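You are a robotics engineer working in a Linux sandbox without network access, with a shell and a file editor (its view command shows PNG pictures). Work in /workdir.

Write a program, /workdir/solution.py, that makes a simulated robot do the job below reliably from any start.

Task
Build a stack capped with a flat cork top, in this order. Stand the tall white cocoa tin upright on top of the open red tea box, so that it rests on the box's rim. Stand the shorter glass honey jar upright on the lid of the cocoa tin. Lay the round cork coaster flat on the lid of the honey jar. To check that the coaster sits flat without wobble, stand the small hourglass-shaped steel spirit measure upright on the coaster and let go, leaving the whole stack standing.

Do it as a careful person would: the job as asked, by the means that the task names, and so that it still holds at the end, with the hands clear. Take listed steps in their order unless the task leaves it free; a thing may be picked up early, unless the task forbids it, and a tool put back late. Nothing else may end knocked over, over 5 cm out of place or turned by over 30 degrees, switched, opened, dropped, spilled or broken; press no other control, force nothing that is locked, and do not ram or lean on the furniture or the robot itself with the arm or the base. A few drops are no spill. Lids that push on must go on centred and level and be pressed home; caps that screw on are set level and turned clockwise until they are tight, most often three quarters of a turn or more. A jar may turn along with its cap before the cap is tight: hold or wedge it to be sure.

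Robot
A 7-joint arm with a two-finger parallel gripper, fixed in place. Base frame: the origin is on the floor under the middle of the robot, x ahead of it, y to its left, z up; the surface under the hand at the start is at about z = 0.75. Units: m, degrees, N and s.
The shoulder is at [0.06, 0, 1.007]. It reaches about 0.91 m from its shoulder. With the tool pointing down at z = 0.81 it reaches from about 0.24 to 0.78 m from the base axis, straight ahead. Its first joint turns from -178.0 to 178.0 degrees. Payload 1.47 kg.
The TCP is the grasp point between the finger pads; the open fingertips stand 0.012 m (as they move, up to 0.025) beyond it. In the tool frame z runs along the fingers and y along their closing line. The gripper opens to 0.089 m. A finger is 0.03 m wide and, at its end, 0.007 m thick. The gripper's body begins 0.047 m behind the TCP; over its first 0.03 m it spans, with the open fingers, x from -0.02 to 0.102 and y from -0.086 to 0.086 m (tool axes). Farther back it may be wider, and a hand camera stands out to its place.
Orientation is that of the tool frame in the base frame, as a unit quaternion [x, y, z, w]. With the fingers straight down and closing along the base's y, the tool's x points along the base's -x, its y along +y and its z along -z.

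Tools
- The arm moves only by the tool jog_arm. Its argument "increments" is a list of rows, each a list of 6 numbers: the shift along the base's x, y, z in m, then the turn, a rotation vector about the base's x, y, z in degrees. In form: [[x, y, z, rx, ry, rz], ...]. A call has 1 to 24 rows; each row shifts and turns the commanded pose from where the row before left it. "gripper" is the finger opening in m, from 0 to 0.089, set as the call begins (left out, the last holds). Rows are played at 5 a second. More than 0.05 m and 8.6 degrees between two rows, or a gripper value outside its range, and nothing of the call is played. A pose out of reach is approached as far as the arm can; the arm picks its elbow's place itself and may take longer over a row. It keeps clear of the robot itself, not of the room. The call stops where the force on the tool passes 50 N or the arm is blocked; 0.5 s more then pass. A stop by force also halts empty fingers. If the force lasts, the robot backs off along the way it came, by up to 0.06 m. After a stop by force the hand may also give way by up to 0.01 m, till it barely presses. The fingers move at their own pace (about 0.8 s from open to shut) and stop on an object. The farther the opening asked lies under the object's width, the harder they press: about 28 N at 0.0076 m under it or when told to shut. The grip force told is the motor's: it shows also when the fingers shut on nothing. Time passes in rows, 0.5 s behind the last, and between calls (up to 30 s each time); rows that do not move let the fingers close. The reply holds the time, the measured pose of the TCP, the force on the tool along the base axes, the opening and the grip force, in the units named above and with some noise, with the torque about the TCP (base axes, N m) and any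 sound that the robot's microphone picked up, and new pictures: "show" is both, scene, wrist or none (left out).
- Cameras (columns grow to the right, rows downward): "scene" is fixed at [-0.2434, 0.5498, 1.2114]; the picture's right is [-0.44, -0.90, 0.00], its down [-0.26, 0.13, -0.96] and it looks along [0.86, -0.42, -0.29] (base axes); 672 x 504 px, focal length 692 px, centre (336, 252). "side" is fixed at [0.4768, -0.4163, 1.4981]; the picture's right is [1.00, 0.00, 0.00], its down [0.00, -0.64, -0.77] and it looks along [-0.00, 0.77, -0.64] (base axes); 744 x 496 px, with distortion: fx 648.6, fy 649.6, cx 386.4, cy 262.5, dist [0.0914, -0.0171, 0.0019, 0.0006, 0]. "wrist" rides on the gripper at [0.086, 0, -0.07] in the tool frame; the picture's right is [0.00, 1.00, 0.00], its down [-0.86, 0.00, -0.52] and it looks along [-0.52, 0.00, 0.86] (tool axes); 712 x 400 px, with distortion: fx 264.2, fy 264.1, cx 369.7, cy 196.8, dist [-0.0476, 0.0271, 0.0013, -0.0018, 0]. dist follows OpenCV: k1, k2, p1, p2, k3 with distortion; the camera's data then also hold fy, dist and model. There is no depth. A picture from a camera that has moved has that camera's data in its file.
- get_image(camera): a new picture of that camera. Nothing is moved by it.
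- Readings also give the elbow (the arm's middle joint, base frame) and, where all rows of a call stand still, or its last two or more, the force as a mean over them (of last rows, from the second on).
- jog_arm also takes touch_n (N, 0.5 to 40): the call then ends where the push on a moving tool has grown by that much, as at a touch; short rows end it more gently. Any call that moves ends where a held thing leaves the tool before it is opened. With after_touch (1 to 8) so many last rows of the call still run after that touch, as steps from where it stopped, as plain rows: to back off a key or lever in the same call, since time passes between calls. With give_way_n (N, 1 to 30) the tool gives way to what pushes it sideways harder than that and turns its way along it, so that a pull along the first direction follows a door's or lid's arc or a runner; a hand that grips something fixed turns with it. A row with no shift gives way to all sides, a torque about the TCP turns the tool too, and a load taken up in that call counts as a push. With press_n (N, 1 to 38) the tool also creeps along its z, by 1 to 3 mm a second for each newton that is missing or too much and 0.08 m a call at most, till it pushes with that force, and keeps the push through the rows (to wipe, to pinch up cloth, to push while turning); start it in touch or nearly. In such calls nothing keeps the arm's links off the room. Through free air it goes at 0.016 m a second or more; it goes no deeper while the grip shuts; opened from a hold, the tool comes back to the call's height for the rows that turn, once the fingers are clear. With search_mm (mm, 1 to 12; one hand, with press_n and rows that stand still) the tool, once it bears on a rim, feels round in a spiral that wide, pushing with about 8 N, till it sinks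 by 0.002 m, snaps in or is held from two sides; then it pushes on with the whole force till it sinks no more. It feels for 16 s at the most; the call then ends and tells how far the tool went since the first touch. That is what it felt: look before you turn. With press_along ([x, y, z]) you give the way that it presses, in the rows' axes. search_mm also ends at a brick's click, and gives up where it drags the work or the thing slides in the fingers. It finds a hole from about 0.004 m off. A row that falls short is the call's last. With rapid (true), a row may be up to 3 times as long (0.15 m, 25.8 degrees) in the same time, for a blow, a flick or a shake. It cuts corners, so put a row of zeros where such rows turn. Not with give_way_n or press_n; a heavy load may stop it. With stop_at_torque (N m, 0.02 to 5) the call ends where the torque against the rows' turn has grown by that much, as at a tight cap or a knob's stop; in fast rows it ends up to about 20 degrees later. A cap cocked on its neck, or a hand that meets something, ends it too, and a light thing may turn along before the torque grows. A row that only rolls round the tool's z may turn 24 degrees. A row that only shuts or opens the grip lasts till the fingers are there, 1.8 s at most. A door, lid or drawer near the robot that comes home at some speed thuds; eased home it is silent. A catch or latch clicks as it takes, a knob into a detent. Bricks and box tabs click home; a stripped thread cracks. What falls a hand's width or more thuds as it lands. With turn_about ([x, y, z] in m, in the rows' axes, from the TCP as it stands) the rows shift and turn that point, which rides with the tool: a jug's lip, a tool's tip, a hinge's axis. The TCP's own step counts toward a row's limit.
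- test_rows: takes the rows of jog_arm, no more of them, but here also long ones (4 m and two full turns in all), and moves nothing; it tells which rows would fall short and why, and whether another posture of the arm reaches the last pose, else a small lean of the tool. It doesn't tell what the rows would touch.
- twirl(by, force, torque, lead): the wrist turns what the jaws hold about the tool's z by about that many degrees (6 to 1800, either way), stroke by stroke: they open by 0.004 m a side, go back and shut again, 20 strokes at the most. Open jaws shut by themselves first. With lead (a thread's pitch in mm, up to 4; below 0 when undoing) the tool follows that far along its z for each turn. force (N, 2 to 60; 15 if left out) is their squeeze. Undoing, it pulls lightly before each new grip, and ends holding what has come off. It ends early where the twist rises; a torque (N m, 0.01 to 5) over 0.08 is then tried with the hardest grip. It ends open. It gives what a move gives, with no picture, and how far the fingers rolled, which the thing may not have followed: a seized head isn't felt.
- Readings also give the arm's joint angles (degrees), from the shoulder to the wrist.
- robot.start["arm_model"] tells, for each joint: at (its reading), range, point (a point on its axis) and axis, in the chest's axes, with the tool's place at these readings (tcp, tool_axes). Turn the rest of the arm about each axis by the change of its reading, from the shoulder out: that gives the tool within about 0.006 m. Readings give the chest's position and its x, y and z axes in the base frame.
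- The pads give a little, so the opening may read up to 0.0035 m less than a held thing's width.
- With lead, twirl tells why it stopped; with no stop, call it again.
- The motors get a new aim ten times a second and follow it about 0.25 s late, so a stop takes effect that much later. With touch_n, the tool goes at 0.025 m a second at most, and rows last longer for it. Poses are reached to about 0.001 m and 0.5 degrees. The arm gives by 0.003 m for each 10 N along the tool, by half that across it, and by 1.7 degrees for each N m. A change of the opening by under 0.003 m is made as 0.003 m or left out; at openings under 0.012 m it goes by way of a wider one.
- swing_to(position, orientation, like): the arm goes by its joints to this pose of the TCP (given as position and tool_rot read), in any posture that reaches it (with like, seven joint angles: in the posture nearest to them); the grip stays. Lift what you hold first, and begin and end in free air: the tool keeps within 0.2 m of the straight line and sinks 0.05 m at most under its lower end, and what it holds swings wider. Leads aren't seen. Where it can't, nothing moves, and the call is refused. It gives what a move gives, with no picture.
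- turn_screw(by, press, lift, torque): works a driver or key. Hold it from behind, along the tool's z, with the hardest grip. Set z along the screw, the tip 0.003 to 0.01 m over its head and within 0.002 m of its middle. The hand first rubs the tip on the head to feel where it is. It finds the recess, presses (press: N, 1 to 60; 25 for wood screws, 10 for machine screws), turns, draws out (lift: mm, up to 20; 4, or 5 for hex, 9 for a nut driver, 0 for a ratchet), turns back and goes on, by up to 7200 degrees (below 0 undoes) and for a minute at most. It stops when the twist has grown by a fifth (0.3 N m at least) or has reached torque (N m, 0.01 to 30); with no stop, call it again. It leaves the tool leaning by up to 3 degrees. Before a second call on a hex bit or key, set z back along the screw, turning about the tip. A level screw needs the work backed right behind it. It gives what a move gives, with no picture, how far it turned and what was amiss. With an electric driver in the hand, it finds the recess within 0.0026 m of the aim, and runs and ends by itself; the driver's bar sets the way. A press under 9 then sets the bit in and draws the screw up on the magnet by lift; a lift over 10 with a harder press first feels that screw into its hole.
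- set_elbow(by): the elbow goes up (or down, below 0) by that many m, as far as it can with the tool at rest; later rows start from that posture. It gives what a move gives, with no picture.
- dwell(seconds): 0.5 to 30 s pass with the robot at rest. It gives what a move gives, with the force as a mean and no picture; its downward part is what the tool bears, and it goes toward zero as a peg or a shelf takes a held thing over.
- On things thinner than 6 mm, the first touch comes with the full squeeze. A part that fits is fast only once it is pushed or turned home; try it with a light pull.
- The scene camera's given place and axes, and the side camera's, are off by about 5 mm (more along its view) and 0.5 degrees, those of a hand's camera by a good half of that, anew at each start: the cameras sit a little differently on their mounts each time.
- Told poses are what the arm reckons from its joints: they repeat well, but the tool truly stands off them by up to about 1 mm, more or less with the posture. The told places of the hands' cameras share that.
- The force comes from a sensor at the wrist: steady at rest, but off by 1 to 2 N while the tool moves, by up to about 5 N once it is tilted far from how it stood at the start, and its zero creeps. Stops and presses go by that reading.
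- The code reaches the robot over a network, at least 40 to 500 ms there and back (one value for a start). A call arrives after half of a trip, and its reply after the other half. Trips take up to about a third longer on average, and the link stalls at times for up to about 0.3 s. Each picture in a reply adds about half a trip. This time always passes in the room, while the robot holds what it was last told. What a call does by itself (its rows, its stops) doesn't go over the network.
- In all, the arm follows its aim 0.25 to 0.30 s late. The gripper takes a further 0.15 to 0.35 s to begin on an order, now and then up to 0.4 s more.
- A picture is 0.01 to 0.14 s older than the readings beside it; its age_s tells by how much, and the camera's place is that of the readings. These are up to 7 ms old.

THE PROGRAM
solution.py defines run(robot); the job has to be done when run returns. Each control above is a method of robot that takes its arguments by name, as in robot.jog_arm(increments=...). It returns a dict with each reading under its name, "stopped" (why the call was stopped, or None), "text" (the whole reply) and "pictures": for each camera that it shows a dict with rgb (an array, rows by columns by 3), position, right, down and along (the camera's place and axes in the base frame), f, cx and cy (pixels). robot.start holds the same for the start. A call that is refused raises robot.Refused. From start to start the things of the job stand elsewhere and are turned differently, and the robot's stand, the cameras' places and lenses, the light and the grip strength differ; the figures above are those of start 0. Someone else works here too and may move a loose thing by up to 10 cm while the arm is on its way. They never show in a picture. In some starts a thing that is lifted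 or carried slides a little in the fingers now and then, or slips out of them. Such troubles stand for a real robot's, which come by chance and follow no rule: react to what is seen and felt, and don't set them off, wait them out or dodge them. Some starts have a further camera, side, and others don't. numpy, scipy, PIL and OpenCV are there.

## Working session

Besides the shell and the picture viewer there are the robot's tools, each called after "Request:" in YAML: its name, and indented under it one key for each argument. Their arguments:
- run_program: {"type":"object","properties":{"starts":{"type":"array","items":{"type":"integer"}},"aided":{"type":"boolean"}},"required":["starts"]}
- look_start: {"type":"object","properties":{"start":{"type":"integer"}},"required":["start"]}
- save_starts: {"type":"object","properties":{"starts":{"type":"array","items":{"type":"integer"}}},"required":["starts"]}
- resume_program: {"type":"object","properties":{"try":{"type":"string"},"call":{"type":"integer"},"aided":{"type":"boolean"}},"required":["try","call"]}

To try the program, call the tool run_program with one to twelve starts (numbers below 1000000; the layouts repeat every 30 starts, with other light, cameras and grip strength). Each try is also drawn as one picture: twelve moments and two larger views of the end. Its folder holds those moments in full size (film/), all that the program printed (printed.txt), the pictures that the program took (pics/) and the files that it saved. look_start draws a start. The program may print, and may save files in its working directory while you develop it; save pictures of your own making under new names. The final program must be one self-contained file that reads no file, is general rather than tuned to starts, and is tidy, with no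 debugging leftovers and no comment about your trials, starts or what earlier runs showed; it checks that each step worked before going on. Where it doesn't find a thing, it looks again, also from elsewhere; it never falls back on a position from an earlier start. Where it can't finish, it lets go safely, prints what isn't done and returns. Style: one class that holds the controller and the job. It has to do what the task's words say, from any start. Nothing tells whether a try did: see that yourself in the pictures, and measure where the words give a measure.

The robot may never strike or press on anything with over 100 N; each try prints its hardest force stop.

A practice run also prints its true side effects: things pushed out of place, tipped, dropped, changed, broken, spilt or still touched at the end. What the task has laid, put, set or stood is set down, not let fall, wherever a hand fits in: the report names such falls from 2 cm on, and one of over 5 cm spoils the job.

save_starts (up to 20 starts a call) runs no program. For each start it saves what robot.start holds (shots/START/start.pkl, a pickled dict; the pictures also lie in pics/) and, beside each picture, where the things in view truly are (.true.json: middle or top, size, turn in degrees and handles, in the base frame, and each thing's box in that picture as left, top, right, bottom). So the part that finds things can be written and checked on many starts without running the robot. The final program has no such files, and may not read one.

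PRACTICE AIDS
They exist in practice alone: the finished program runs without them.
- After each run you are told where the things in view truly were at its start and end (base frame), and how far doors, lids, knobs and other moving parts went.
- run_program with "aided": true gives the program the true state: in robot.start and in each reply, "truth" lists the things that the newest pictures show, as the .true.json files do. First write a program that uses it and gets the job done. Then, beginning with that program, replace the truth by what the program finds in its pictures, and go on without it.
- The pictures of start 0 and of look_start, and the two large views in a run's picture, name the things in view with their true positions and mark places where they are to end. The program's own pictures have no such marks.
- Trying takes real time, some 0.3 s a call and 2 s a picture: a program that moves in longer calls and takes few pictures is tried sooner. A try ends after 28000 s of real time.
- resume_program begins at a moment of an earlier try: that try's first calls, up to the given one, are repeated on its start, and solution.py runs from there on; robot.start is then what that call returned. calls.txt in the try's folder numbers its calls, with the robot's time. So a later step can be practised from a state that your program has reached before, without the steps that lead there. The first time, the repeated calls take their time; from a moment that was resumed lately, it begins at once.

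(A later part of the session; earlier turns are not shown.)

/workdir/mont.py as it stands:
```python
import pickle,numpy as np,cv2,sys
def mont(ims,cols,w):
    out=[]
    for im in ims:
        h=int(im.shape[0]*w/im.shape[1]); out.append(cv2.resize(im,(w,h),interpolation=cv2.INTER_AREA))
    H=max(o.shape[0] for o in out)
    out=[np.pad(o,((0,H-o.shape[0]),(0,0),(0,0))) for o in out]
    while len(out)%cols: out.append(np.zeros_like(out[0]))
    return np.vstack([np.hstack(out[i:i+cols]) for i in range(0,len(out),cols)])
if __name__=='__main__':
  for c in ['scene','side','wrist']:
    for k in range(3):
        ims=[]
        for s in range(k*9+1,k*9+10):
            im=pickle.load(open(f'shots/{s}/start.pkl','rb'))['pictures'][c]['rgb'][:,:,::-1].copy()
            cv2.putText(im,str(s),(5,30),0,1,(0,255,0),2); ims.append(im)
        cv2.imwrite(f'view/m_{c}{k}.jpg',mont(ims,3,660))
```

```bash
cd /workdir && cat src/30_vision.py; cat dev.py; cat st.py; cat drop.py
```

```text
    # ------------------------------------------------------------------ pictures

    def make_view(self, reading, camera="wrist"):
        """A picture with its camera's data, white-balanced on the table, and its colour cues."""
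        shot = reading["pictures"][camera]
        view = SimpleNamespace(
            on_hand=camera == "wrist",
            axes=np.array([shot["right"], shot["down"], shot["along"]]).T,
            origin=np.array(shot["position"], float),
            focal=np.array([shot["f"], shot.get("fy", shot["f"])]),
            centre=np.array([shot["cx"], shot["cy"]]),
            dist=shot.get("dist", np.zeros(5)),
            usable=np.ones(shot["rgb"].shape[:2], np.uint8))
        if view.on_hand:
            view.position, view.rotation = self.pose_of(reading)
            view.origin = view.position + view.rotation @ self.mount
            self.mask_hand(view, reading["opening"])

        rgb = shot["rgb"].astype(np.float32)
        sample = rgb[::3, ::3][view.usable[::3, ::3] > 0]
        sample = sample[np.ptp(sample, axis=1) < 0.25 * sample.max(axis=1)]
        sample = sample[sample.mean(axis=1) >= np.percentile(sample.mean(axis=1), 40)]
        unclipped = sample[sample.max(axis=1) <= max(250, sample.max(axis=1).min())]
        white = np.median(unclipped, axis=0)
        view.rgb = rgb / (white / white.mean() * np.median(sample))

        grey = cv2.GaussianBlur(view.rgb.mean(axis=2), (0, 0), 0.8)
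        gx, gy = (cv2.Sobel(grey, -1, dx, 1 - dx, scale=0.125) for dx in (1, 0))
        tensor = cv2.GaussianBlur(np.dstack([gx * gx - gy * gy, 2 * gx * gy, gx * gx + gy * gy]), (0, 0), 1.0)
        view.edges = tensor[..., :2] / (tensor[..., 2:] + 0.025 ** 2)

        hue, saturation, value = cv2.split(cv2.cvtColor(view.rgb, cv2.COLOR_RGB2HSV))
        band = self.band
        view.glare = (rgb.min(axis=2) > 225).astype(np.float32)
        view.cues = {
            "gold": np.maximum(band(hue, 34, 39, 60, 66) * band(saturation, 0.25, 0.5), 0.4 * view.glare),
            "cork": band(hue, 20, 26, 37, 42) * band(saturation, 0.2, 0.33, 0.62, 0.75),
            "dark": 1 - band(value, 0.45, 0.85),
            "honey": band((hue + 180) % 360, 140, 160, 205, 215) * band(saturation, 0.12, 0.3) * (1 - band(value, 0.6, 0.8))}
        return view

    @staticmethod
    def band(values, *corners):
        """Soft test: 0 to 1 between the first two corners, back to 0 between the last two."""
        return np.interp(values, corners, (0, 1, 1, 0)[:len(corners)]).astype(np.float32)

    def mask_hand(self, view, opening):
        """Blank the fingers, the palm and the held thing in a view of the hand camera."""
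        half, tip = opening / 2, self.fingertip(opening) + 0.003
        parts = [[(x, y, z) for x in (-0.03, 0.029) for y in (-0.05, 0.05) for z in (-0.047, -0.06)]]
        for side in (-1, 1):
            inner = side * (half - 0.004)
            parts.append([(x, y, z) for x in (-0.019, 0.019) for y, z in (
                (inner, tip), (inner, -0.05), (side * (half + 0.013), tip), (side * (half + 0.02), -0.05))])
            parts.append([(x, y, z) for x in (-0.019, 0.019) for y, z in (
                (inner, -0.05), (side * (half + 0.018), tip - 0.043), (side * (half + 0.038), -0.047))])
        if self.held:
            parts.append(self.held_rims())
        for part in parts:
            pixels = np.clip(self.project(view, part @ view.rotation.T + view.position), -3000, 3000).astype(np.int32)
            cv2.fillConvexPoly(view.usable, cv2.convexHull(pixels), 0)

    def camera_pose(self, view):
        """Place and axes of a view's camera, with the hand camera's mounting error taken out."""
        if not view.on_hand:
            return view.origin, view.axes
        return (view.origin + view.axes @ self.mount_error[:3],
                view.axes @ cv2.Rodrigues(self.mount_error[3:])[0])

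    def project(self, view, points):
        origin, axes = self.camera_pose(view)
        local = (points - origin) @ axes
        depth = np.maximum(local[..., 2], 1e-3)
        x, y = local[..., 0] / depth, local[..., 1] / depth
        r2 = np.minimum(x * x + y * y, 4.0)
        k1, k2, p1, p2, k3 = view.dist
        radial = 1 + r2 * (k1 + r2 * (k2 + r2 * k3))
        bent = np.stack([x * radial + 2 * p1 * x * y + p2 * (r2 + 2 * x * x),
                         y * radial + 2 * p2 * x * y + p1 * (r2 + 2 * y * y)], axis=-1)
        return bent * view.focal + view.centre

    @staticmethod
    def sample(image, pixels):
        """The image's values at a 2-D array of pixel places; 0 outside of it."""
        return cv2.remap(image, np.clip(pixels, -9, 9000).astype(np.float32), None, cv2.INTER_LINEAR)

    # ------------------------------------------------------------------ finding things

    @staticmethod
    def outline(name, yaw=0.0):
        """Points round a thing's top, from its middle, and their outward normals."""
        if name == BOX:
            length, width = BOX_RIM
            along, across = np.linspace(-0.85, 0.85, 20) * length, np.linspace(-0.7, 0.7, 12) * width
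            points = np.r_[along + 1j * width, along - 1j * width, length + 1j * across, -length + 1j * across]
            normals = np.repeat([1j, -1j, 1, -1], [20, 20, 12, 12])
        else:
            normals = np.exp(2j * np.pi * np.arange(64) / 64)
            points = SHAPES[name].radius * normals
        return [np.c_[z.real, z.imag, np.zeros(len(z))] for z in (points * np.exp(1j * yaw), normals * np.exp(1j * yaw))]

    def top_view(self, views, colour, grid):
        """Edge directions and a colour cue, averaged over the views, on a level grid of points."""
        total, weights = np.zeros(grid.shape[:2] + (3,), np.float32), np.zeros(grid.shape[:2], np.float32)
        for view in views:
            pixels = self.project(view, grid)
            ray = grid - view.origin
            weight = cv2.erode(self.sample(view.usable, pixels), np.ones((5, 5))) * ray[..., 2] ** 2
            weight = (weight / np.sum(ray ** 2, axis=-1) ** 2).astype(np.float32)
            flat = cv2.GaussianBlur(self.sample(view.rgb, pixels), (0, 0), 0.8)
            gx, gy = (cv2.Sobel(flat, -1, dx, 1 - dx, scale=0.125) for dx in (1, 0))
            xx, yy, xy = (cv2.GaussianBlur((a * b).mean(axis=2), (0, 0), 0.8) for a, b in ((gx, gx), (gy, gy), (gx, gy)))
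            energy = xx + yy + 0.035 ** 2
            layers = [(xx - yy) / energy, 2 * xy / energy, self.sample(view.cues[colour], pixels)]
            total += np.dstack(layers) * weight[..., None]
            weights += weight
        return cv2.split(total / (weights[..., None] + 0.05))

    def search(self, name, views, centre, span, tops, step=0.002):
        """The few places within span of centre that look most like the thing, the best first."""
        half = int(0.09 / step)
        offsets = np.arange(-int(span / step) - half, int(span / step) + half + 1) * step
        best, poses = np.zeros((len(offsets) - 2 * half,) * 2), np.zeros((len(offsets) - 2 * half,) * 2 + (2,))
        for top in tops:
            grid = np.dstack(np.meshgrid(centre[0] + offsets, centre[1] + offsets) + (np.full((len(offsets),) * 2, top),))
            cos2, sin2, cue = self.top_view(views, SHAPES[name].colour, grid)
            for yaw in np.radians(np.arange(0, 180, 5)) if name == BOX else [0.0]:
                points, normals = self.outline(name, yaw)
                turn = 2 * np.arctan2(normals[:, 1], normals[:, 0])

                def gather(field, where, weights):
                    kernel = np.zeros((2 * half + 1,) * 2, np.float32)
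                    cells = np.round(where[:, :2] / step).astype(int) + half
                    np.add.at(kernel, (cells[:, 1], cells[:, 0]), weights / len(where))
                    return cv2.matchTemplate(field, kernel, cv2.TM_CCORR)

                edges = gather(cos2, points, np.cos(turn)) + gather(sin2, points, np.sin(turn))
                inside = gather(cue, np.r_[points - 0.004 * normals, 0.6 * points], 1.0)
                outside = gather(cue, points + 0.014 * normals, 1.0)
                score = np.sqrt(np.maximum(edges, 0) * np.maximum(inside - 0.5 * outside, 0))
                poses[score > best] = top, yaw
                best = np.maximum(best, score)
        peaks = np.argwhere((best == ndimage.maximum_filter(best, half)) & (best > max(0.2, 0.5 * best.max())))
        peaks = sorted(map(tuple, peaks), key=lambda peak: -best[peak])[:4]
        print("PEAKS", name, [round(best[peak], 2).item() for peak in peaks])  # DEBUG
        return [np.r_[grid[row + half, column + half, :2], poses[row, column]] for row, column in peaks]

    def match_outline(self, name, place, view, reach):
        """Edges in a view within reach (m) of the thing's outline, and how many were looked for."""
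        shape = SHAPES[name]
        points, normals = self.outline(name, place[3])
        points += place[:3]
        facing = np.sum(normals * (self.camera_pose(view)[0] - points), axis=1) > 0
        glaring = self.sample(view.glare, self.project(view, points - 0.002 * normals)[None])[0] > 0.5
        glaring &= shape.colour == "gold"
        drop = shape.skirt * (facing & ~glaring)
        points[:, 2] -= drop
        pixels = self.project(view, points)
        tangent = self.project(view, points + 0.001 * np.cross(UP, normals)) - pixels
        across = tangent[:, ::-1] * [1, -1] / (np.linalg.norm(tangent, axis=1, keepdims=True) + 1e-9)
        across *= np.sign(np.sum(across * (self.project(view, points + 0.001 * normals) - pixels), axis=1))[:, None]

        limit = np.clip(reach * view.focal[0] / np.linalg.norm(place[:3] - view.origin), 2, 25)
        steps = np.arange(-np.ceil(limit) - 1, np.ceil(limit) + 1.1, 0.5)
        line = pixels[:, None] + steps[:, None] * across[:, None]
        visible = self.sample(view.usable, line).min(axis=1) > 0
        mix = np.where(glaring[:, None], [0, 0, -2], [1, 1, 1] if shape.colour == "dark" else [-1.5, -0.5, 2])
        profile = np.einsum("nkc,nc->nk", self.sample(view.rgb, line), mix / 3)
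        slope = ndimage.gaussian_filter1d(profile, 1.5, axis=1, order=1, mode="nearest") * 2
        peak = 1 + (slope * np.exp(-0.4 * (steps / limit) ** 2))[:, 1:-1].argmax(axis=1)
        before, at, after = (slope[np.arange(len(peak)), peak + k] for k in (-1, 0, 1))
        shift = np.clip(0.5 * (after - before) / np.maximum(2 * at - before - after, 1e-6), -1, 1)
        edge = pixels + (steps[peak] + 0.5 * shift)[:, None] * across
        good = visible & (at > 0.02)
        return SimpleNamespace(name=name, view=view, index=np.flatnonzero(good), drop=drop[good],
                               edge=edge[good], across=across[good], sought=visible.sum())

    def misfit(self, match, place):
        """Distances (px) of the matched edges from the outline of a thing at this place."""
        points = self.outline(match.name, place[3])[0][match.index] + place[:3] - match.drop[:, None] * UP
        return np.sum((self.project(match.view, points) - match.edge) * match.across, axis=1)

    def refine(self, places, views, calibrate=False):
        """Fit things' places to the edges in the views; calibrating also fits the camera's mount."""
        names = list(places)
        first = np.concatenate([places[name] for name in names] + [np.zeros(6)] * calibrate)
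        sigma = np.concatenate([
            [0.03, 0.03, (0.02 if name == COASTER else 0.001) if calibrate else 0.0001, 0.5 if name == BOX else 0.0001]
            for name in names] + [[0.003] * 3, [0.005] * 3] * calibrate)
        guess = first.copy()
        if calibrate:
            guess[-6:] = self.mount_error

        def unpack(values):
            if calibrate:
                self.mount_error = values[-6:].copy()
            return {name: values[4 * i:4 * i + 4].copy() for i, name in enumerate(names)}

        def residuals(values, matches, softness):
            now = unpack(values)
            errors = np.concatenate([self.misfit(match, now[match.name]) for match in matches] + [[]])
            return np.r_[errors / np.sqrt(1 + np.abs(errors) / softness) ** 1.5, (values - first) / sigma]

        for reach, softness in ((0.008, 3.0), (0.004, 1.5), (0.003, 1.0)):
            matches = [self.match_outline(name, place, view, reach)
                       for name, place in unpack(guess).items() for view in views]
            matches = [match for match in matches if len(match.index) >= max(12, 0.5 * match.sought)]
            guess = least_squares(residuals, guess, x_scale=sigma, max_nfev=12, args=(matches, softness)).x
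        return unpack(guess)

    def support(self, name, place, view):
        """How many outline points a view can show, and the share of them that lie on an edge."""
        match = self.match_outline(name, place, view, 0.003)
        tolerance = max(1.2, 0.0015 * view.focal[0] / np.linalg.norm(place[:3] - view.origin))
        return match.sought, np.sum(np.abs(self.misfit(match, place)) < tolerance) / max(match.sought, 1)

    def align_on_fingers(self, views):
        """Shift the hand camera's mount sideways so that the open fingers appear round the TCP."""
        across, edges = np.arange(0.036, 0.054, 0.0002), []
        for side in (-1, 1):
            strip = np.array([[(x, side * y, 0.012) for y in across] for x in np.linspace(-0.008, 0.008, 7)])
            profiles = [self.sample(view.rgb, self.project(view, strip @ view.rotation.T + view.position)).mean(axis=(0, 2))
                        for view in views]
            edges.append(across[ndimage.gaussian_filter1d(np.median(profiles, axis=0), 2, order=1).argmin()])
        print("FINGERS", edges, self.mount_error)  # DEBUG
        if abs(sum(edges) - OPEN) < 0.004:
            self.mount_error[0] -= (edges[1] - edges[0]) / 2

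    def follows_edges(self, view, curves):
        """For each curve of points: how well the edges in a view run along it, from -1 to 1."""
        pixels = self.project(view, curves)
        chords = pixels[:, 2:] - pixels[:, :-2]
        turn = 2 * np.arctan2(chords[..., 1], chords[..., 0])
        cos2, sin2 = np.moveaxis(self.sample(view.edges, pixels[:, 1:-1]), -1, 0)
        return -np.mean(cos2 * np.cos(turn) + sin2 * np.sin(turn), axis=1)

    def find_hanging(self, view):
        """The middle of the rim and the axis of a measure hanging on the fingers, in the tool frame, and a score."""
        x, y, z, lean = np.mgrid[-4:4.1, -1:1.1, -26:20.1, -32:33:2].reshape(4, -1, 1)
        middle = np.stack([HANG_DEPTH + x / 1000, y / 1000, z / 1000], axis=-1)
        axis = np.stack([np.cos(np.radians(lean)), 0 * lean, np.sin(np.radians(lean))], axis=-1)
        angle = np.arange(34)[:, None] * np.pi / 16
        rim = middle + SHAPES[MEASURE].radius * (np.cos(angle) * [0, 1, 0] + np.sin(angle) * np.cross(axis, [0, 1, 0]))
        score = np.concatenate([self.follows_edges(view, part @ view.rotation.T + view.position)
                                for part in np.array_split(rim, 3)])
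        best = score.argmax()
        return middle[best, 0], axis[best, 0], score[best]

    def on_fallen(self, view, places, offsets, radii, angles):
        """Points on the jar at each place: offsets along it, radii, and angles (degrees) from the line of sight."""
        along = np.c_[np.cos(places[:, 3]), np.sin(places[:, 3]), 0 * places[:, 3]][:, None]
        middle = places[:, None, :3] - SHAPES[FALLEN].body * UP
        across = np.cross(along, view.origin - middle)
        across /= np.linalg.norm(across, axis=-1, keepdims=True)
        offset, radius, angle = np.reshape(np.meshgrid(offsets, radii, np.radians(angles)), (3, -1, 1))
        return middle + offset * along + radius * (np.cos(angle) * np.cross(across, along) + np.sin(angle) * across)

    def rate_fallen(self, places, views):
        """How much the views look like the jar lying at each of these places."""
        total, weights = np.zeros((3, len(places))), 0.5
        for view in views:
            shown = self.project(view, self.on_fallen(view, places, [-0.04, 0, 0.045], 0.03, [-80, 80]))
            weight = self.sample(view.usable, shown).min(axis=1) / np.sum((places[:, :3] - view.origin) ** 2, axis=1)
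            if not weight.any():
                continue
            for colour, share, *patch in FALLEN_PATCHES:
                cue = self.sample(view.cues[colour], self.project(view, self.on_fallen(view, places, *patch)))
                total[int(colour == "honey")] += weight * share * cue.mean(axis=1)
            for edge in FALLEN_EDGES:
                total[2] += weight * self.follows_edges(view, self.on_fallen(view, places, *edge)) / len(FALLEN_EDGES)
            weights = weights + weight
        return np.cbrt(np.prod(np.maximum(total / weights, 0), axis=0))

    def fit_fallen(self, views, guesses):
        """The best place of the fallen jar at or near one of these guesses, or None."""
        steps = np.mgrid[-3:4, -3:4, 0:1, -3:4].reshape(4, -1).T * [0.004, 0.004, 0, 0.1]
        for scale in (1, 0.4, 0.15, 0):
            scores = self.rate_fallen(guesses, views)
            guesses = guesses[scores.argmax()] + scale * steps
        print("FALLEN", guesses[0].round(4), scores.max().round(2))  # DEBUG
        return guesses[0] if scores.max() > SHAPES[FALLEN].proof else None

import glob,numpy as np,types,sys
def source(debug=True):
    s=''.join(open(f).read() for f in sorted(glob.glob('/workdir/src/*.py')))
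    if not debug: s=''.join(l for l in s.splitlines(True) if '# DEBUG' not in l)
    return s
def build():
    m=types.ModuleType('sol'); exec(compile(source(),'sol','exec'),m.__dict__); return m
WRAP='''

_run=run
def run(robot):
    import pickle,traceback
    np.set_printoptions(suppress=True,linewidth=170)
    log=[]; box={}
    class Spy:
        start=robot.start; Refused=robot.Refused
        def __getattr__(s,k):
            f=getattr(robot,k)
            def g(**a):
                r=f(**a); b=box['b']
                log.append((k,a,r,dict(held=b.held,places=dict(b.places),mount_error=b.mount_error.copy(),stacked=list(b.stacked))))
                extra={x:y for x,y in a.items() if x in('gripper','touch_n','show')}
                print('  #%d'%len(log),k[:5],len(a.get('increments',[])),extra,'t',r['time'],r['position'],np.round(r['joint angles']).astype(int),'F',r['wrist_force'],'T',r['ft_torque'],'o',r['opening'],r['stopped'] or '',[l for l in r['text'].splitlines() if 'sound' in l or 'heard' in l] or '')
                return r
            return g
    import os,json
    if 'arm_model' not in robot.start or robot.start['time']>0:
        cfg=json.load(open('/workdir/resume.json')); st,old,_=pickle.load(open('/workdir/runs/%s/log.pkl'%cfg['try'],'rb'))
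        Spy.start=st; box['b']=b=StackBuilder(Spy()); log+=old[:cfg['call']]
        b.mount_error=log[-1][3]['mount_error']
        for k,a,r,s in log:
            b.held=s['held']
            b.footprints+=[(n,p) for n,p in s['places'].items() if not any(p is q for _,q in b.footprints)]
            if 'wrist' in r['pictures']: b.carve(b.make_view(r))
        b.places=dict(s['places']); b.stacked=list(s['stacked']); b.reading=robot.start; b.update_room()
        if cfg.get('code'): exec(cfg['code'],globals(),dict(b=b))
    else: box['b']=b=StackBuilder(Spy())
    if 'truth' in robot.start: exec(open('/workdir/xmon.py').read(),globals(),dict(b=b))
    if os.path.exists('/workdir/drop.on'): exec(open('/workdir/drop.py').read(),globals(),dict(b=b))
    import contextlib
    with open('dbg.txt','w') as f, contextlib.redirect_stdout(f):
        try: b.build()
        except Exception: print('CRASH',traceback.format_exc())
    print(' '.join(l.strip()[:90] for l in open('dbg.txt') if l.startswith(('MOVED','BARRED','NOPLAN','Setback','CRASH','Not done'))))
    pickle.dump((Spy.start,log,b.clutter),open('log.pkl','wb'))
'''
if __name__=='__main__':
    final='final' in sys.argv
    open('/workdir/solution.py','w').write(source(False) if final else source()+WRAP)
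# full offline state of a run at a call
import pickle,types,numpy as np,dev
np.set_printoptions(suppress=True,linewidth=170,precision=3)
def full(run,c=None,m=None):
    m=m or dev.build()
    st,log,_=pickle.load(open(f'runs/{run}/log.pkl','rb')); log=log[:c]
    b=m.StackBuilder(types.SimpleNamespace(start=st)); b.mount_error=log[-1][3]['mount_error']
    for k,a,r,s in log:
        b.held=s['held']; b.footprints+=[(n,p) for n,p in s['places'].items() if not any(p is q for _,q in b.footprints)]
        if 'wrist' in r['pictures']: b.carve(b.make_view(r))
    b.places=dict(s['places']); b.stacked=list(s['stacked']); b.reading=r; b.update_room()
    return m,b,log
def hook(b):
    mv=b.move; done=[]
    def move(p,R=None,**o):
        if b.held and b.held.name==JAR and not done:
            done.append(1); rng=np.random.default_rng(int(abs(p[0])*1e5)); a=rng.uniform(0,6.28)
            p0,R0=b.pose; mv(p0+.11*UP,b.turned(R0,np.radians(rng.uniform(8,16))*np.array([np.cos(a),np.sin(a),0])))
            b.robot.jog_arm(increments=[[0]*6]*3,gripper=OPEN); b.set_grip(0.0)
        mv(p,R,**o)
    b.move=move
hook(b)
```

```bash
cd /workdir && ls runs/028_start52; cut -c1-220 runs/028_start52/dbg.txt | head -150
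```

```text
calls.txt
dbg.txt
film
film.png
log.pkl
pics
printed.txt
solution.py
  #1 jog_a 4 {'gripper': 0.089} t 1.5 [0.3751, 0.1121, 1.0874] [  71  -37  -36  122  -20   89 -139] F [-0.1, 0.0, 0.0] T [0.0, -0.01, 0.0] o 0.0888  
TRAVEL 0 0.0 0.138 [ 47. -48. -15. 131. -17.  74.  16.]
  #2 swing 0 {} t 5.5 [0.371, 0.1105, 1.1495] [ 44 -47 -14 131 -16  74  15] F [-0.9, 1.6, 0.0] T [-0.22, -0.13, -0.1] o 0.0888  
  #3 jog_a 1 {'show': 'wrist'} t 6.5 [0.371, 0.1105, 1.1494] [ 44 -47 -14 131 -16  74  15] F [-1.0, 1.6, 0.1] T [-0.23, -0.13, -0.1] o 0.0888  
TRAVEL 0 0.0 0.043 [ 47. -25. -21. 119. -13.  59.  10.]
  #4 swing 0 {} t 8.3 [0.4934, 0.1544, 1.1501] [ 47 -24 -21 118 -13  60  10] F [-1.0, 1.9, 0.0] T [-0.26, -0.14, -0.14] o 0.0888  
  #5 jog_a 1 {'show': 'wrist'} t 9.3 [0.4932, 0.1544, 1.1498] [ 47 -25 -21 118 -13  60  10] F [-1.2, 2.0, 0.0] T [-0.27, -0.16, -0.14] o 0.0888  
TRAVEL 0 0.0 0.13 [20.  3. -0. 98.  0. 44. -0.]
  #6 swing 0 {} t 11.4 [0.6448, 0.2081, 1.1498] [27  3 -8 98  0 44  0] F [-1.3, 2.7, 0.1] T [-0.33, -0.16, -0.23] o 0.0888  
  #7 jog_a 1 {'show': 'wrist'} t 12.4 [0.6445, 0.208, 1.1501] [27  3 -8 98  0 44  0] F [-1.2, 2.8, 0.0] T [-0.34, -0.15, -0.24] o 0.0888  
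TRAVEL 0 0.0 0.115 [ 48. -23.   1. 119.   0.  58.  -0.]
  #8 swing 0 {} t 15.1 [0.3591, 0.3495, 1.1501] [ 47 -23   2 119   1  58  -1] F [-0.5, 1.6, 0.2] T [-0.22, -0.06, -0.09] o 0.0888  
  #9 jog_a 1 {'show': 'wrist'} t 16.8 [0.3582, 0.3502, 1.1502] [ 47 -23   2 119   1  58  -1] F [-0.3, 1.5, 0.3] T [-0.21, -0.03, -0.08] o 0.0888  
TRAVEL 0 0.0 0.062 [ 50. -45.  -0. 131.  -0.  72.   0.]
  #10 swing 0 {} t 18.8 [0.2738, 0.2508, 1.1501] [ 48 -45   1 132   1  72  -1] F [-0.3, 1.3, -0.3] T [-0.17, -0.05, -0.05] o 0.0888  
  #11 jog_a 1 {'show': 'wrist'} t 19.7 [0.2739, 0.2511, 1.1503] [ 48 -45   1 131   1  72  -1] F [-0.3, 1.3, -0.1] T [-0.16, -0.05, -0.05] o 0.0888  
TRAVEL 0 0.0 0.06 [ 80. -45.  -0. 131.  -0.  72.   0.]
  #12 swing 0 {} t 21.8 [0.1191, 0.3249, 1.1498] [ 77 -45   1 131   1  72  -1] F [0.1, 0.8, -0.1] T [-0.09, 0.02, 0.02] o 0.0888  
  #13 jog_a 1 {'show': 'wrist'} t 22.8 [0.1196, 0.3247, 1.1498] [ 77 -45   1 131   1  72  -1] F [0.2, 0.6, 0.0] T [-0.06, 0.03, 0.02] o 0.0888  
TRAVEL 0 0.0 0.06 [ 80. -23.  -0. 119.  -0.  58.   0.]
  #14 swing 0 {} t 24.6 [0.1433, 0.4533, 1.1498] [ 76 -22   3 118   2  58  -1] F [0.5, 0.5, -0.1] T [-0.07, 0.06, 0.04] o 0.0888  
  #15 jog_a 1 {'show': 'wrist'} t 25.6 [0.1433, 0.4526, 1.1499] [ 76 -23   3 119   2  58  -1] F [0.5, 0.5, 0.0] T [-0.06, 0.05, 0.04] o 0.0888  
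TRAVEL 0 0.0 0.074 [80.  3. -0. 98. -0. 44.  0.]
  #16 swing 0 {} t 27.5 [0.1725, 0.6103, 1.1498] [74  3  6 98  0 44  0] F [0.6, 1.2, -0.4] T [-0.1, 0.04, 0.04] o 0.0888  
  #17 jog_a 1 {'show': 'wrist'} t 28.5 [0.1722, 0.6098, 1.1499] [74  2  6 98  0 44  0] F [0.7, 0.7, -0.1] T [-0.06, 0.07, 0.06] o 0.0888  
TRAVEL 0 0.0 0.075 [50.  3. -0. 98. -0. 44.  0.]
  #18 swing 0 {} t 31.2 [0.4607, 0.4738, 1.1498] [56  3 -6 98  0 44  0] F [-0.1, 2.5, 0.1] T [-0.3, -0.02, -0.13] o 0.0888  
  #19 jog_a 1 {'show': 'wrist'} t 33.0 [0.4627, 0.4714, 1.1496] [55  3 -6 98  0 44  0] F [-0.4, 1.9, 0.1] T [-0.24, -0.05, -0.12] o 0.0888  
TRAVEL 0 0.0 0.086 [-10. -23.  -0. 119.  -0.  58.   0.]
  #20 swing 0 {} t 35.0 [0.5696, 0.1791, 1.1559] [ 22 -10  -2 109   0  51   0] F [-1.1, 2.6, 0.0] T [-0.33, -0.14, -0.2] o 0.0888  
  #21 swing 0 {} t 36.8 [0.5125, -0.0835, 1.1501] [-10 -23   0 119   0  58   0] F [-1.0, 1.9, 0.1] T [-0.27, -0.11, -0.1] o 0.0888  
  #22 jog_a 1 {'show': 'wrist'} t 37.8 [0.5126, -0.0831, 1.1501] [-10 -23   0 119   0  58   0] F [-1.0, 1.7, 0.3] T [-0.25, -0.11, -0.1] o 0.0888  
TRAVEL 0 0.0 0.086 [-10.   3.  -0.  98.  -0.  44.   0.]
  #23 swing 0 {} t 39.6 [0.6704, -0.1125, 1.1501] [-10   3   0  98   0  45   0] F [-1.3, 2.7, -0.2] T [-0.34, -0.15, -0.22] o 0.0888  
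  #24 jog_a 1 {'show': 'wrist'} t 40.6 [0.6704, -0.1122, 1.15] [-10   3   0  98   0  44   0] F [-1.2, 2.6, 0.1] T [-0.33, -0.13, -0.21] o 0.0888  
PEAKS tea box [0.73, 0.53, 0.46, 0.42]
PEAKS cocoa tin [0.84]
PEAKS honey jar [0.77, 0.49, 0.39]
PEAKS coaster [0.83, 0.51, 0.43]
PEAKS spirit measure [0.77, 0.52, 0.47, 0.44]
FINGERS [np.float64(0.044399999999999946), np.float64(0.04579999999999994)] [ 0.00090505 -0.00086965 -0.00354511 -0.00243725 -0.00339857  0.00232303]
SURVEY 11 tea box [0.4857 0.2491 0.828  0.0945] [0.78 0.78 0.97]
NOTE tea box [0.4857 0.2491 0.828  0.0945] t 40.6
SURVEY 11 cocoa tin [ 0.631 -0.028  0.879 -0.   ] [0.84 0.89 0.94]
NOTE cocoa tin [ 0.631 -0.028  0.879 -0.   ] t 40.6
SURVEY 11 honey jar [ 0.6649  0.2455  0.849  -0.    ] [0.92 1.   1.  ]
NOTE honey jar [ 0.6649  0.2455  0.849  -0.    ] t 40.6
SURVEY 11 coaster [0.5526 0.4396 0.8162 0.    ] [1. 1. 1.]
NOTE coaster [0.5526 0.4396 0.8162 0.    ] t 40.6
SURVEY 11 spirit measure [0.466  0.5021 0.838  0.    ] [0.89 1.   1.  ]
NOTE spirit measure [0.466  0.5021 0.838  0.    ] t 40.6
PLAN cocoa tin cost 0.07 0.06 0 0 0 [ -3.  26.  -0. 101.   0.  53.  -3.]
  #25 jog_a 4 {'gripper': 0.089} t 53.2 [0.6704, -0.1122, 1.1501] [-10   3   0  98   0  44   0] F [-1.2, 2.8, 0.1] T [-0.35, -0.13, -0.22] o 0.0888  
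TRAVEL 0 0.0 0.077 [-3. 19. -0. 89.  0. 71. -3.]
  #26 swing 0 {} t 55.5 [0.6305, -0.029, 0.9833] [-5 19  3 90 -1 71 -2] F [0.1, 0.1, 0.3] T [0.0, 0.02, 0.0] o 0.0888  
  #27 jog_a 1 {'show': 'wrist'} t 57.3 [0.6311, -0.0278, 0.9831] [-5 19  3 89 -1 71 -2] F [-0.1, 0.0, 0.3] T [0.02, -0.01, 0.0] o 0.0888  
SPOT cocoa tin [ 0.3  0.7 -0.   0. ] 64 0.98 
NOTE cocoa tin [ 0.6312 -0.0274  0.879   0.    ] t 57.3
  #28 jog_a 4 {} t 59.1 [0.6312, -0.0276, 0.9332] [-3 21  0 95  0 64 -3] F [-0.2, -0.1, 0.5] T [0.03, -0.04, 0.0] o 0.0888  
  #29 jog_a 1 {'show': 'wrist'} t 60.1 [0.631, -0.0277, 0.9328] [-3 21  0 95  0 64 -3] F [-0.2, -0.1, 0.2] T [0.03, -0.03, 0.01] o 0.0888  
SPOT cocoa tin [-0.  -0.3 -0.   0. ] 64 0.97 
NOTE cocoa tin [ 0.6312 -0.0276  0.8789  0.    ] t 60.1
  #30 jog_a 2 {} t 61.5 [0.6311, -0.0278, 0.9326] [-2 21  0 95  0 64 -3] F [0.1, -0.2, 0.2] T [0.04, 0.01, 0.0] o 0.0888  
  #31 jog_a 19 {'touch_n': 3} t 66.1 [0.6313, -0.0276, 0.8594] [ -2  26   0 101   0  54  -3] F [0.1, 0.0, 0.4] T [0.02, 0.01, 0.01] o 0.0888  
  #32 jog_a 4 {'gripper': 0.0} t 68.3 [0.631, -0.0276, 0.8594] [ -2  26   0 101   0  54  -3] F [0.0, 0.0, 0.3] T [0.02, 0.01, 0.01] o 0.0835  
  #33 jog_a 9 {} t 70.9 [0.6314, -0.0277, 0.977] [-2 20  0 90  0 70 -3] F [-0.2, -0.1, -2.7] T [0.03, -0.03, 0.0] o 0.0835  
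  #34 jog_a 15 {} t 74.7 [0.4855, 0.2492, 0.9771] [ 17   4  14 110  -1  66  31] F [0.1, -0.2, -2.4] T [0.04, 0.02, 0.0] o 0.0835  
  #35 jog_a 1 {'show': 'wrist'} t 75.7 [0.4857, 0.2491, 0.9774] [ 17   4  14 110  -1  66  31] F [0.2, 0.0, -2.4] T [0.02, 0.03, 0.0] o 0.0835  
SPOT tea box [-0.8 -0.7 -0.   1.8] 20 0.95 
  #36 jog_a 9 {} t 78.5 [0.4857, 0.089, 1.0378] [  8  -8   4 114   1  74  11] F [-0.1, -0.1, -2.5] T [0.03, -0.01, 0.0] o 0.0835  
  #37 jog_a 1 {'show': 'wrist'} t 79.5 [0.4858, 0.0894, 1.0375] [  8  -8   4 114   1  74  11] F [-0.1, -0.1, -2.5] T [0.03, -0.02, 0.0] o 0.0835  
SPOT tea box [-0.8  0.6  0.   1.7] 64 0.86 
NOTE tea box [0.4857 0.2491 0.828  0.0945] t 79.5
  #38 jog_a 9 {} t 82.4 [0.4853, 0.2488, 0.9767] [ 17   4  14 110  -2  66  32] F [-0.3, -0.1, -2.2] T [0.03, -0.06, 0.01] o 0.0835  
  #39 jog_a 2 {} t 83.6 [0.4849, 0.2486, 0.9721] [ 17   4  14 111  -2  65  32] F [-0.1, 0.1, -2.5] T [0.0, -0.01, 0.01] o 0.0835  
  #40 jog_a 14 {'touch_n': 3} t 87.2 [0.4854, 0.249, 0.95] [ 17   6  14 113  -2  61  32] F [-0.2, 0.1, -2.4] T [0.0, -0.03, 0.02] o 0.0835  
  #41 jog_a 13 {'touch_n': 3} t 90.1 [0.4852, 0.2494, 0.9371] [ 17   6  14 115  -2  59  32] F [0.1, 0.0, -1.9] T [0.03, -0.01, 0.0] o 0.0835 stopped in row 11: the force on the tool changed by as much as was asked; the c
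TOUCH -0.0004 [0.1, 0.0, -1.9]
  #42 jog_a 4 {'gripper': 0.089} t 92.0 [0.4851, 0.2493, 0.9371] [ 17   6  14 115  -2  59  32] F [-0.1, 0.0, 0.2] T [0.01, -0.01, 0.01] o 0.0888  
  #43 jog_a 8 {} t 94.4 [0.4846, 0.2497, 1.027] [ 17   3  14 104  -1  74  31] F [-0.1, 0.0, -0.1] T [0.02, -0.01, 0.01] o 0.0888  
  #44 jog_a 1 {'show': 'wrist'} t 95.4 [0.4846, 0.2496, 1.0269] [ 17   3  14 104  -1  74  31] F [0.0, 0.2, -0.2] T [-0.01, 0.01, 0.01] o 0.0888  
SPOT cocoa tin [ 0.2  0.4 -0.  -0. ] 64 0.98 
NOTE cocoa tin [0.4858 0.2494 0.957  0.0945] t 95.4
PLAN honey jar cost 0.33 0.30 0 9 0 [ 25.  43.  -1.  82. -10.  52.  75.]
  #45 jog_a 4 {'gripper': 0.089} t 98.3 [0.4846, 0.2496, 1.0269] [ 17   3  14 104  -1  74  31] F [-0.2, 0.2, -0.2] T [-0.01, -0.04, 0.01] o 0.0888  
TRAVEL 7 0.05 0.042 [26. 35. -1. 75. -9. 67. 74.]
  #46 swing 0 {} t 99.7 [0.5869, 0.2444, 1.0173] [17 17 11 88 -6 71 53] F [-0.1, 0.3, -0.1] T [-0.03, -0.01, 0.0] o 0.0888  
  #47 swing 0 {} t 101.2 [0.6566, 0.2532, 0.9334] [26 35 -1 75 -9 68 74] F [-0.6, 0.3, 0.2] T [-0.02, -0.09, 0.03] o 0.0888  
  #48 jog_a 1 {'show': 'wrist'} t 102.1 [0.6565, 0.2534, 0.9339] [26 35 -1 75 -9 67 74] F [-0.3, 0.3, 0.2] T [-0.04, -0.03, 0.01] o 0.0888  
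SPOT honey jar [-0.3 -1.7 -0.   0. ] 64 0.97 
NOTE honey jar [0.6646 0.2438 0.849  0.    ] t 102.1
  #49 jog_a 4 {} t 104.0 [0.6569, 0.2521, 0.8838] [26 37 -1 79 -9 61 74] F [-0.5, 0.2, 0.1] T [-0.03, -0.06, 0.0] o 0.0888  
  #50 jog_a 1 {'show': 'wrist'} t 105.0 [0.6568, 0.2524, 0.884] [26 37 -1 80 -9 61 74] F [-0.4, 0.5, 0.2] T [-0.06, -0.06, 0.01] o 0.0888  
SPOT honey jar [-0.   0.3 -0.   0. ] 64 0.95 
NOTE honey jar [0.6646 0.2441 0.849  0.    ] t 105.0
  #51 jog_a 2 {} t 106.4 [0.6555, 0.2527, 0.884] [26 36 -1 81 -9 60 75] F [-0.4, 0.4, -0.1] T [-0.05, -0.06, 0.01] o 0.0888  
  #52 jog_a 19 {'touch_n': 3} t 111.0 [0.6652, 0.2423, 0.8093] [25 43 -2 83 -9 51 75] F [-0.6, 0.2, 0.1] T [-0.02, -0.07, 0.0] o 0.0888  
  #53 jog_a 4 {'gripper': 0.0} t 113.2 [0.6649, 0.2429, 0.8101] [25 43 -1 83 -9 51 75] F [-0.3, 1.0, 0.3] T [-0.09, -0.07, 0.01] o 0.0688  
  #54 jog_a 6 {} t 115.2 [0.6648, 0.243, 0.9197] [20 38  2 72 -1 69 68] F [-0.1, 0.2, -4.8] T [-0.04, -0.03, 0.0] o 0.0688  
  #55 jog_a 4 {'gripper': 0.089} t 117.2 [0.6652, 0.2428, 0.9202] [20 38  2 72 -1 68 68] F [-0.1, 0.2, -0.2] T [0.0, -0.02, 0.01] o 0.0888  ['heard: thud']
Setback: the honey jar slipped out of the fingers.
  #56 jog_a 4 {'gripper': 0.089} t 118.8 [0.6651, 0.2429, 0.9204] [20 38  2 72 -1 68 68] F [-0.2, 0.2, -0.2] T [-0.01, -0.02, 0.0] o 0.0888  
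TRAVEL 0 0.0 0.079 [22.  3. -0. 98. -0. 44.  0.]
  #57 swing 0 {} t 121.1 [0.6352, 0.2309, 1.1505] [19  2  3 98  0 44  0] F [-0.9, 2.6, -0.2] T [-0.31, -0.13, -0.24] o 0.0888  
  #58 jog_a 1 {'show': 'wrist'} t 122.1 [0.6354, 0.2313, 1.1499] [19  2  3 99  0 44  0] F [-0.7, 2.8, -0.2] T [-0.33, -0.1, -0.23] o 0.0888  
TRAVEL 0 0.0 0.101 [ 22. -23.  -0. 119.  -0.  58.   0.]
  #59 swing 0 {} t 124.0 [0.4871, 0.1715, 1.1503] [ 21 -23   0 119   0  57   0] F [-0.9, 1.9, -0.3] T [-0.23, -0.11, -0.11] o 0.0888  
  #60 jog_a 1 {'show': 'wrist'} t 124.9 [0.4869, 0.1711, 1.1502] [ 21 -23   0 119   0  58   0] F [-0.7, 2.0, -0.2] T [-0.24, -0.11, -0.12] o 0.0888  
TRAVEL 0 0.0 0.06 [ 22. -45.  -0. 131.  -0.  72.   0.]
  #61 swing 0 {} t 126.8 [0.3661, 0.1231, 1.1502] [ 21 -45   0 132   1  72   0] F [-0.6, 1.5, 0.0] T [-0.2, -0.09, -0.07] o 0.0888  
  #62 jog_a 1 {'show': 'wrist'} t 127.7 [0.3665, 0.1233, 1.15] [ 21 -45   0 131   1  72   0] F [-0.6, 1.7, -0.1] T [-0.22, -0.09, -0.08] o 0.0888  
TRAVEL 0 0.0 0.06 [ 50. -45.   1. 131.   1.  72.  -1.]
  #63 swing 0 {} t 129.8 [0.2638, 0.2596, 1.1497] [ 49 -45   2 132   2  71  -2] F [-0.2, 1.3, -0.6] T [-0.14, -0.06, -0.04] o 0.0888  
  #64 jog_a 1 {'show': 'wrist'} t 130.8 [0.2638, 0.2597, 1.1497] [ 49 -45   2 132   2  71  -2] F [-0.1, 1.3, -0.6] T [-0.14, -0.05, -0.03] o 0.0888  
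TRAVEL 0 0.0 0.062 [ 52. -23.  -0. 119.  -0.  58.   0.]
  #65 swing 0 {} t 132.8 [0.3442, 0.3626, 1.1499] [ 50 -23   2 119   1  58   0] F [-0.4, 1.5, -0.1] T [-0.18, -0.06, -0.06] o 0.0888  
  #66 jog_a 1 {'show': 'wrist'} t 133.8 [0.3441, 0.3623, 1.1498] [ 50 -23   2 119   1  58   0] F [-0.2, 1.4, -0.3] T [-0.15, -0.06, -0.05] o 0.0888  
TRAVEL 0 0.0 0.113 [51.  3.  1. 98. -0. 44.  0.]
  #67 swing 0 {} t 135.8 [0.443, 0.4879, 1.1494] [49  3  3 98  0 45  0] F [-0.1, 2.2, -0.2] T [-0.24, -0.02, -0.09] o 0.0888  
  #68 jog_a 1 {'show': 'wrist'} t 136.8 [0.4428, 0.488, 1.1503] [49  3  3 98  0 45  0] F [0.0, 2.1, -0.2] T [-0.23, -0.02, -0.09] o 0.0888  
TRAVEL 0 0.0 0.094 [ 74. -23.   6. 119.   3.  58.  -3.]
  #69 swing 0 {} t 139.5 [0.1263, 0.456, 1.1498] [ 72 -23   8 119   5  58  -4] F [0.6, 0.9, -0.4] T [-0.08, 0.07, 0.05] o 0.0888  
  #70 jog_a 1 {'show': 'wrist'} t 141.3 [0.1249, 0.4555, 1.1499] [ 72 -23   8 119   5  58  -3] F [0.8, 0.4, -0.5] T [-0.01, 0.1, 0.06] o 0.0888  
TRAVEL 0 0.0 0.065 [ 81. -45.   0. 131.   0.  72.  -0.]
  #71 swing 0 {} t 143.1 [0.1064, 0.3261, 1.1503] [ 79 -45   2 132   2  71  -2] F [0.4, 0.3, -0.4] T [0.0, 0.05, 0.04] o 0.0888  
  #72 jog_a 1 {'show': 'wrist'} t 144.1 [0.1063, 0.3266, 1.1501] [ 79 -45   2 131   2  72  -2] F [0.4, 0.5, -0.5] T [-0.02, 0.05, 0.04] o 0.0888  
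TRAVEL 0 0.0 0.06 [82.  3. -0. 98. -0. 44.  0.]
  #73 swing 0 {} t 146.4 [0.1483, 0.6141, 1.1502] [79  3  3 98  0 44  0] F [1.0, 0.9, -0.1] T [-0.07, 0.09, 0.09] o 0.0888  
  #74 jog_a 1 {'show': 'wrist'} t 147.4 [0.1483, 0.6137, 1.1497] [79  2  3 98  0 44  0] F [0.9, 1.0, -0.5] T [-0.06, 0.09, 0.09] o 0.0888  
TRAVEL 0 0.0 0.069 [ -8. -23.  -0. 119.  -0.  58.   0.]
  #75 swing 0 {} t 150.4 [0.4919, 0.3267, 1.1569] [ 36 -10   1 108   0  51   0] F [-0.2, 2.3, -0.4] T [-0.26, -0.05, -0.13] o 0.0888  
  #76 swing 0 {} t 153.1 [0.5157, -0.0638, 1.1501] [ -8 -23   0 119   0  58   0] F [-1.1, 1.9, 0.0] T [-0.26, -0.13, -0.11] o 0.0888  
  #77 jog_a 1 {'show': 'wrist'} t 154.8 [0.5154, -0.065, 1.1499] [ -8 -23   0 119   0  58   0] F [-1.0, 2.1, -0.1] T [-0.29, -0.13, -0.12] o 0.0888  
TRAVEL 0 0.0 0.086 [-8.  3. -0. 98. -0. 44.  0.]
  #78 swing 0 {} t 156.7 [0.6739, -0.0878, 1.1496] [-7  3 -1 98  0 44  0] F [-1.2, 2.5, -0.1] T [-0.31, -0.15, -0.19] o 0.0888  
  #79 jog_a 1 {'show': 'wrist'} t 157.7 [0.6738, -0.0877, 1.1497] [-7  2 -1 98  0 44  0] F [-1.4, 2.6, 0.0] T [-0.32, -0.16, -0.2] o 0.0888  
PEAKS honey jar [0.42, 0.27, 0.23]
TRAVEL 0 0.0 0.118 [64. 21.  0. 96. -2. 43.  6.]
  #80 swing 0 {} t 161.1 [0.6273, 0.2987, 1.0616] [27 12  1 97 -1 44  2] F [-0.7, 2.1, -0.4] T [-0.25, -0.12, -0.14] o 0.0888  
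  #81 swing 0 {} t 162.8 [0.3461, 0.5813, 0.9706] [65 20 -1 97 -2 43  5] F [0.1, 0.8, -0.4] T [-0.07, 0.01, 0.01] o 0.0888  
  #82 jog_a 1 {'show': 'wrist'} t 164.6 [0.3462, 0.5827, 0.9704] [65 21 -1 96 -2 43  6] F [0.1, 0.8, 0.0] T [-0.09, 0.01, 0.0] o 0.0888  
SPOT honey jar [0. 0. 0. 0.] 64 0.2 
PEAKS honey jar [0.61]
SPOT honey jar [ 2. 16.  0.  0.] 64 0.0 searched
TRAVEL 0 0.0 0.057 [ 37.  -9.  -6. 120.  -2.  49.   2.]
  #83 swing 0 {} t 166.4 [0.4965, 0.2606, 1.0492] [ 37 -10  -6 120  -2  49   2] F [-0.3, 1.3, -0.5] T [-0.16, -0.08, -0.05] o 0.0888  
  #84 jog_a 1 {'show': 'wrist'} t 167.4 [0.496, 0.2623, 1.0493] [ 37  -9  -5 120  -2  49   2] F [-0.4, 1.6, -0.4] T [-0.2, -0.07, -0.07] o 0.0888  
SPOT honey jar [0. 0. 0. 0.] 64 0.05 
PEAKS honey jar [0.38]
SPOT honey jar [ -8. -20.   0.   0.] 64 0.19 searched
```

```bash
cd /workdir && grep -n "NOPLAN\|PLAN\|Setback" runs/028_start52/dbg.txt | cut -c1-200; awk 'NR>=262 && NR<=300' runs/028_start52/dbg.txt | cut -c1-200; cat runs/028_start52/printed.txt | tail -20 | cut -c1-400; cat maps.py | head -40
```

```text
52:PLAN cocoa tin cost 0.07 0.06 0 0 0 [ -3.  26.  -0. 101.   0.  53.  -3.]
84:PLAN honey jar cost 0.33 0.30 0 9 0 [ 25.  43.  -1.  82. -10.  52.  75.]
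101:Setback: the honey jar slipped out of the fingers.
164:PLAN fallen honey jar cost 10.75 4.75 0 13 0 [ 35.  57.  -3.  59.  -8.  73. -87.]
203:NOPLAN 0.3
204:PLAN coaster cost 4.00 3.69 0 64 0 [  49.   26.    1.  123. -134.   39.   65.]
242:NOPLAN 0.3
243:PLAN spirit measure cost 2.75 2.75 0 62 0 [ 64.  48.   5.  90. -78.  67. 134.]
252:Setback: the arm fell short of its aim.
253:NOPLAN 0.3
254:PLAN spirit measure cost 2.55 2.55 0 62 0 [ 64.  48.   5.  90. -78.  67. 134.]
262:Setback: the arm fell short of its aim.
263:NOPLAN 0.3
264:PLAN spirit measure cost 2.55 2.55 0 62 0 [ 64.  48.   5.  90. -78.  67. 134.]
272:Setback: the arm fell short of its aim.
273:NOPLAN 0.3
274:PLAN spirit measure cost 2.56 2.55 0 62 0 [ 64.  48.   5.  90. -78.  67. 134.]
282:Setback: the arm fell short of its aim.
Setback: the arm fell short of its aim.
NOPLAN 0.3
PLAN spirit measure cost 2.55 2.55 0 62 0 [ 64.  48.   5.  90. -78.  67. 134.]
  #150 jog_a 4 {'gripper': 0.089} t 303.0 [0.4052, 0.519, 0.8403] [ 68  42   8  93 -75  73 134] F [-2.1, 0.3, 11.7] T [0.53, 0.1, -0.32] o 0.0888  
TRAVEL 0 0.0 0.033 [ 68.  38.   9.  93. -72.  75. 129.]
  #151 swing 0 {} t 304.1 [0.4027, 0.5177, 0.8836] [ 68  38   9  94 -72  75 129] F [-1.8, 3.7, 0.3] T [-0.27, -0.09, -0.41] o 0.0883  
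  #152 jog_a 1 {'show': 'wrist'} t 305.1 [0.4026, 0.5177, 0.8835] [ 68  38   9  93 -72  76 129] F [-1.6, 3.6, 0.0] T [-0.27, -0.11, -0.41] o 0.0883  
SPOT spirit measure [-0.4  0.3 -0.  -0. ] 64 1.0 
NOTE spirit measure [0.4664 0.5008 0.838  0.    ] t 305.1
  #153 jog_a 4 {} t 307.0 [0.4056, 0.5186, 0.8405] [ 68  42   8  93 -74  73 134] F [-2.0, -0.4, 10.9] T [0.48, 0.01, -0.33] o 0.0883  
Setback: the arm fell short of its aim.
NOPLAN 0.3
PLAN spirit measure cost 2.56 2.55 0 62 0 [ 64.  48.   5.  90. -78.  67. 134.]
  #154 jog_a 4 {'gripper': 0.089} t 309.9 [0.4055, 0.5186, 0.8402] [ 68  42   8  93 -74  73 134] F [-1.9, 0.0, 10.8] T [0.46, 0.05, -0.34] o 0.0888  
TRAVEL 0 0.0 0.033 [ 68.  38.   9.  93. -72.  76. 129.]
  #155 swing 0 {} t 311.0 [0.4024, 0.5178, 0.8825] [ 68  38   8  94 -72  75 129] F [-1.7, 3.6, 0.0] T [-0.28, -0.14, -0.4] o 0.0883  
  #156 jog_a 1 {'show': 'wrist'} t 312.0 [0.4028, 0.5179, 0.8832] [ 68  38   8  93 -72  76 129] F [-2.0, 3.5, -0.3] T [-0.28, -0.18, -0.39] o 0.0883  
SPOT spirit measure [ 0.  -0.1 -0.  -0. ] 64 1.0 
NOTE spirit measure [0.4664 0.5006 0.838  0.    ] t 312.0
  #157 jog_a 4 {} t 313.9 [0.4049, 0.5188, 0.8406] [ 69  42   8  93 -74  73 134] F [-1.8, -0.8, 11.3] T [0.52, 0.04, -0.32] o 0.0883  
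Setback: the arm fell short of its aim.
Not done: stacking the spirit measure.
Setback: the honey jar slipped out of the fingers. NOPLAN 0.3 NOPLAN 0.3 Setback: the arm fell short of its aim. NOPLAN 0.3 Setback: the arm fell short of its aim. NOPLAN 0.3 Setback: the arm fell short of its aim. NOPLAN 0.3 Setback: the arm fell short of its aim. Not done: stacking the spirit measure.
import sys,pickle,cv2,numpy as np,dev
from mont import mont
m=dev.build(); ims=[]
for f in sys.argv[1:]:
    st,log,cl=pickle.load(open(f'runs/{f}/log.pkl','rb'))
    im=cv2.applyColorMap(((cl-.75)/.3*255).astype(np.uint8),cv2.COLORMAP_TURBO); im[cl<=.75]=255
    im=cv2.resize(im,None,fx=4,fy=4,interpolation=0); px=lambda p:(int((p[1]+.805)*400),int((p[0]+.305)*400))
    P=next(l[3]['places'] for l in log if l[3]['places'])
    for n,p in P.items(): cv2.circle(im,px(p),int(m.SHAPES[n].body*400),(0,0,0),1)
    cv2.circle(im,px([.06,0]),8,(0,0,0),-1); ims.append(im[::-1,::-1].copy()[:460])
cv2.imwrite('view/a.jpg',mont(ims,3,660))
```

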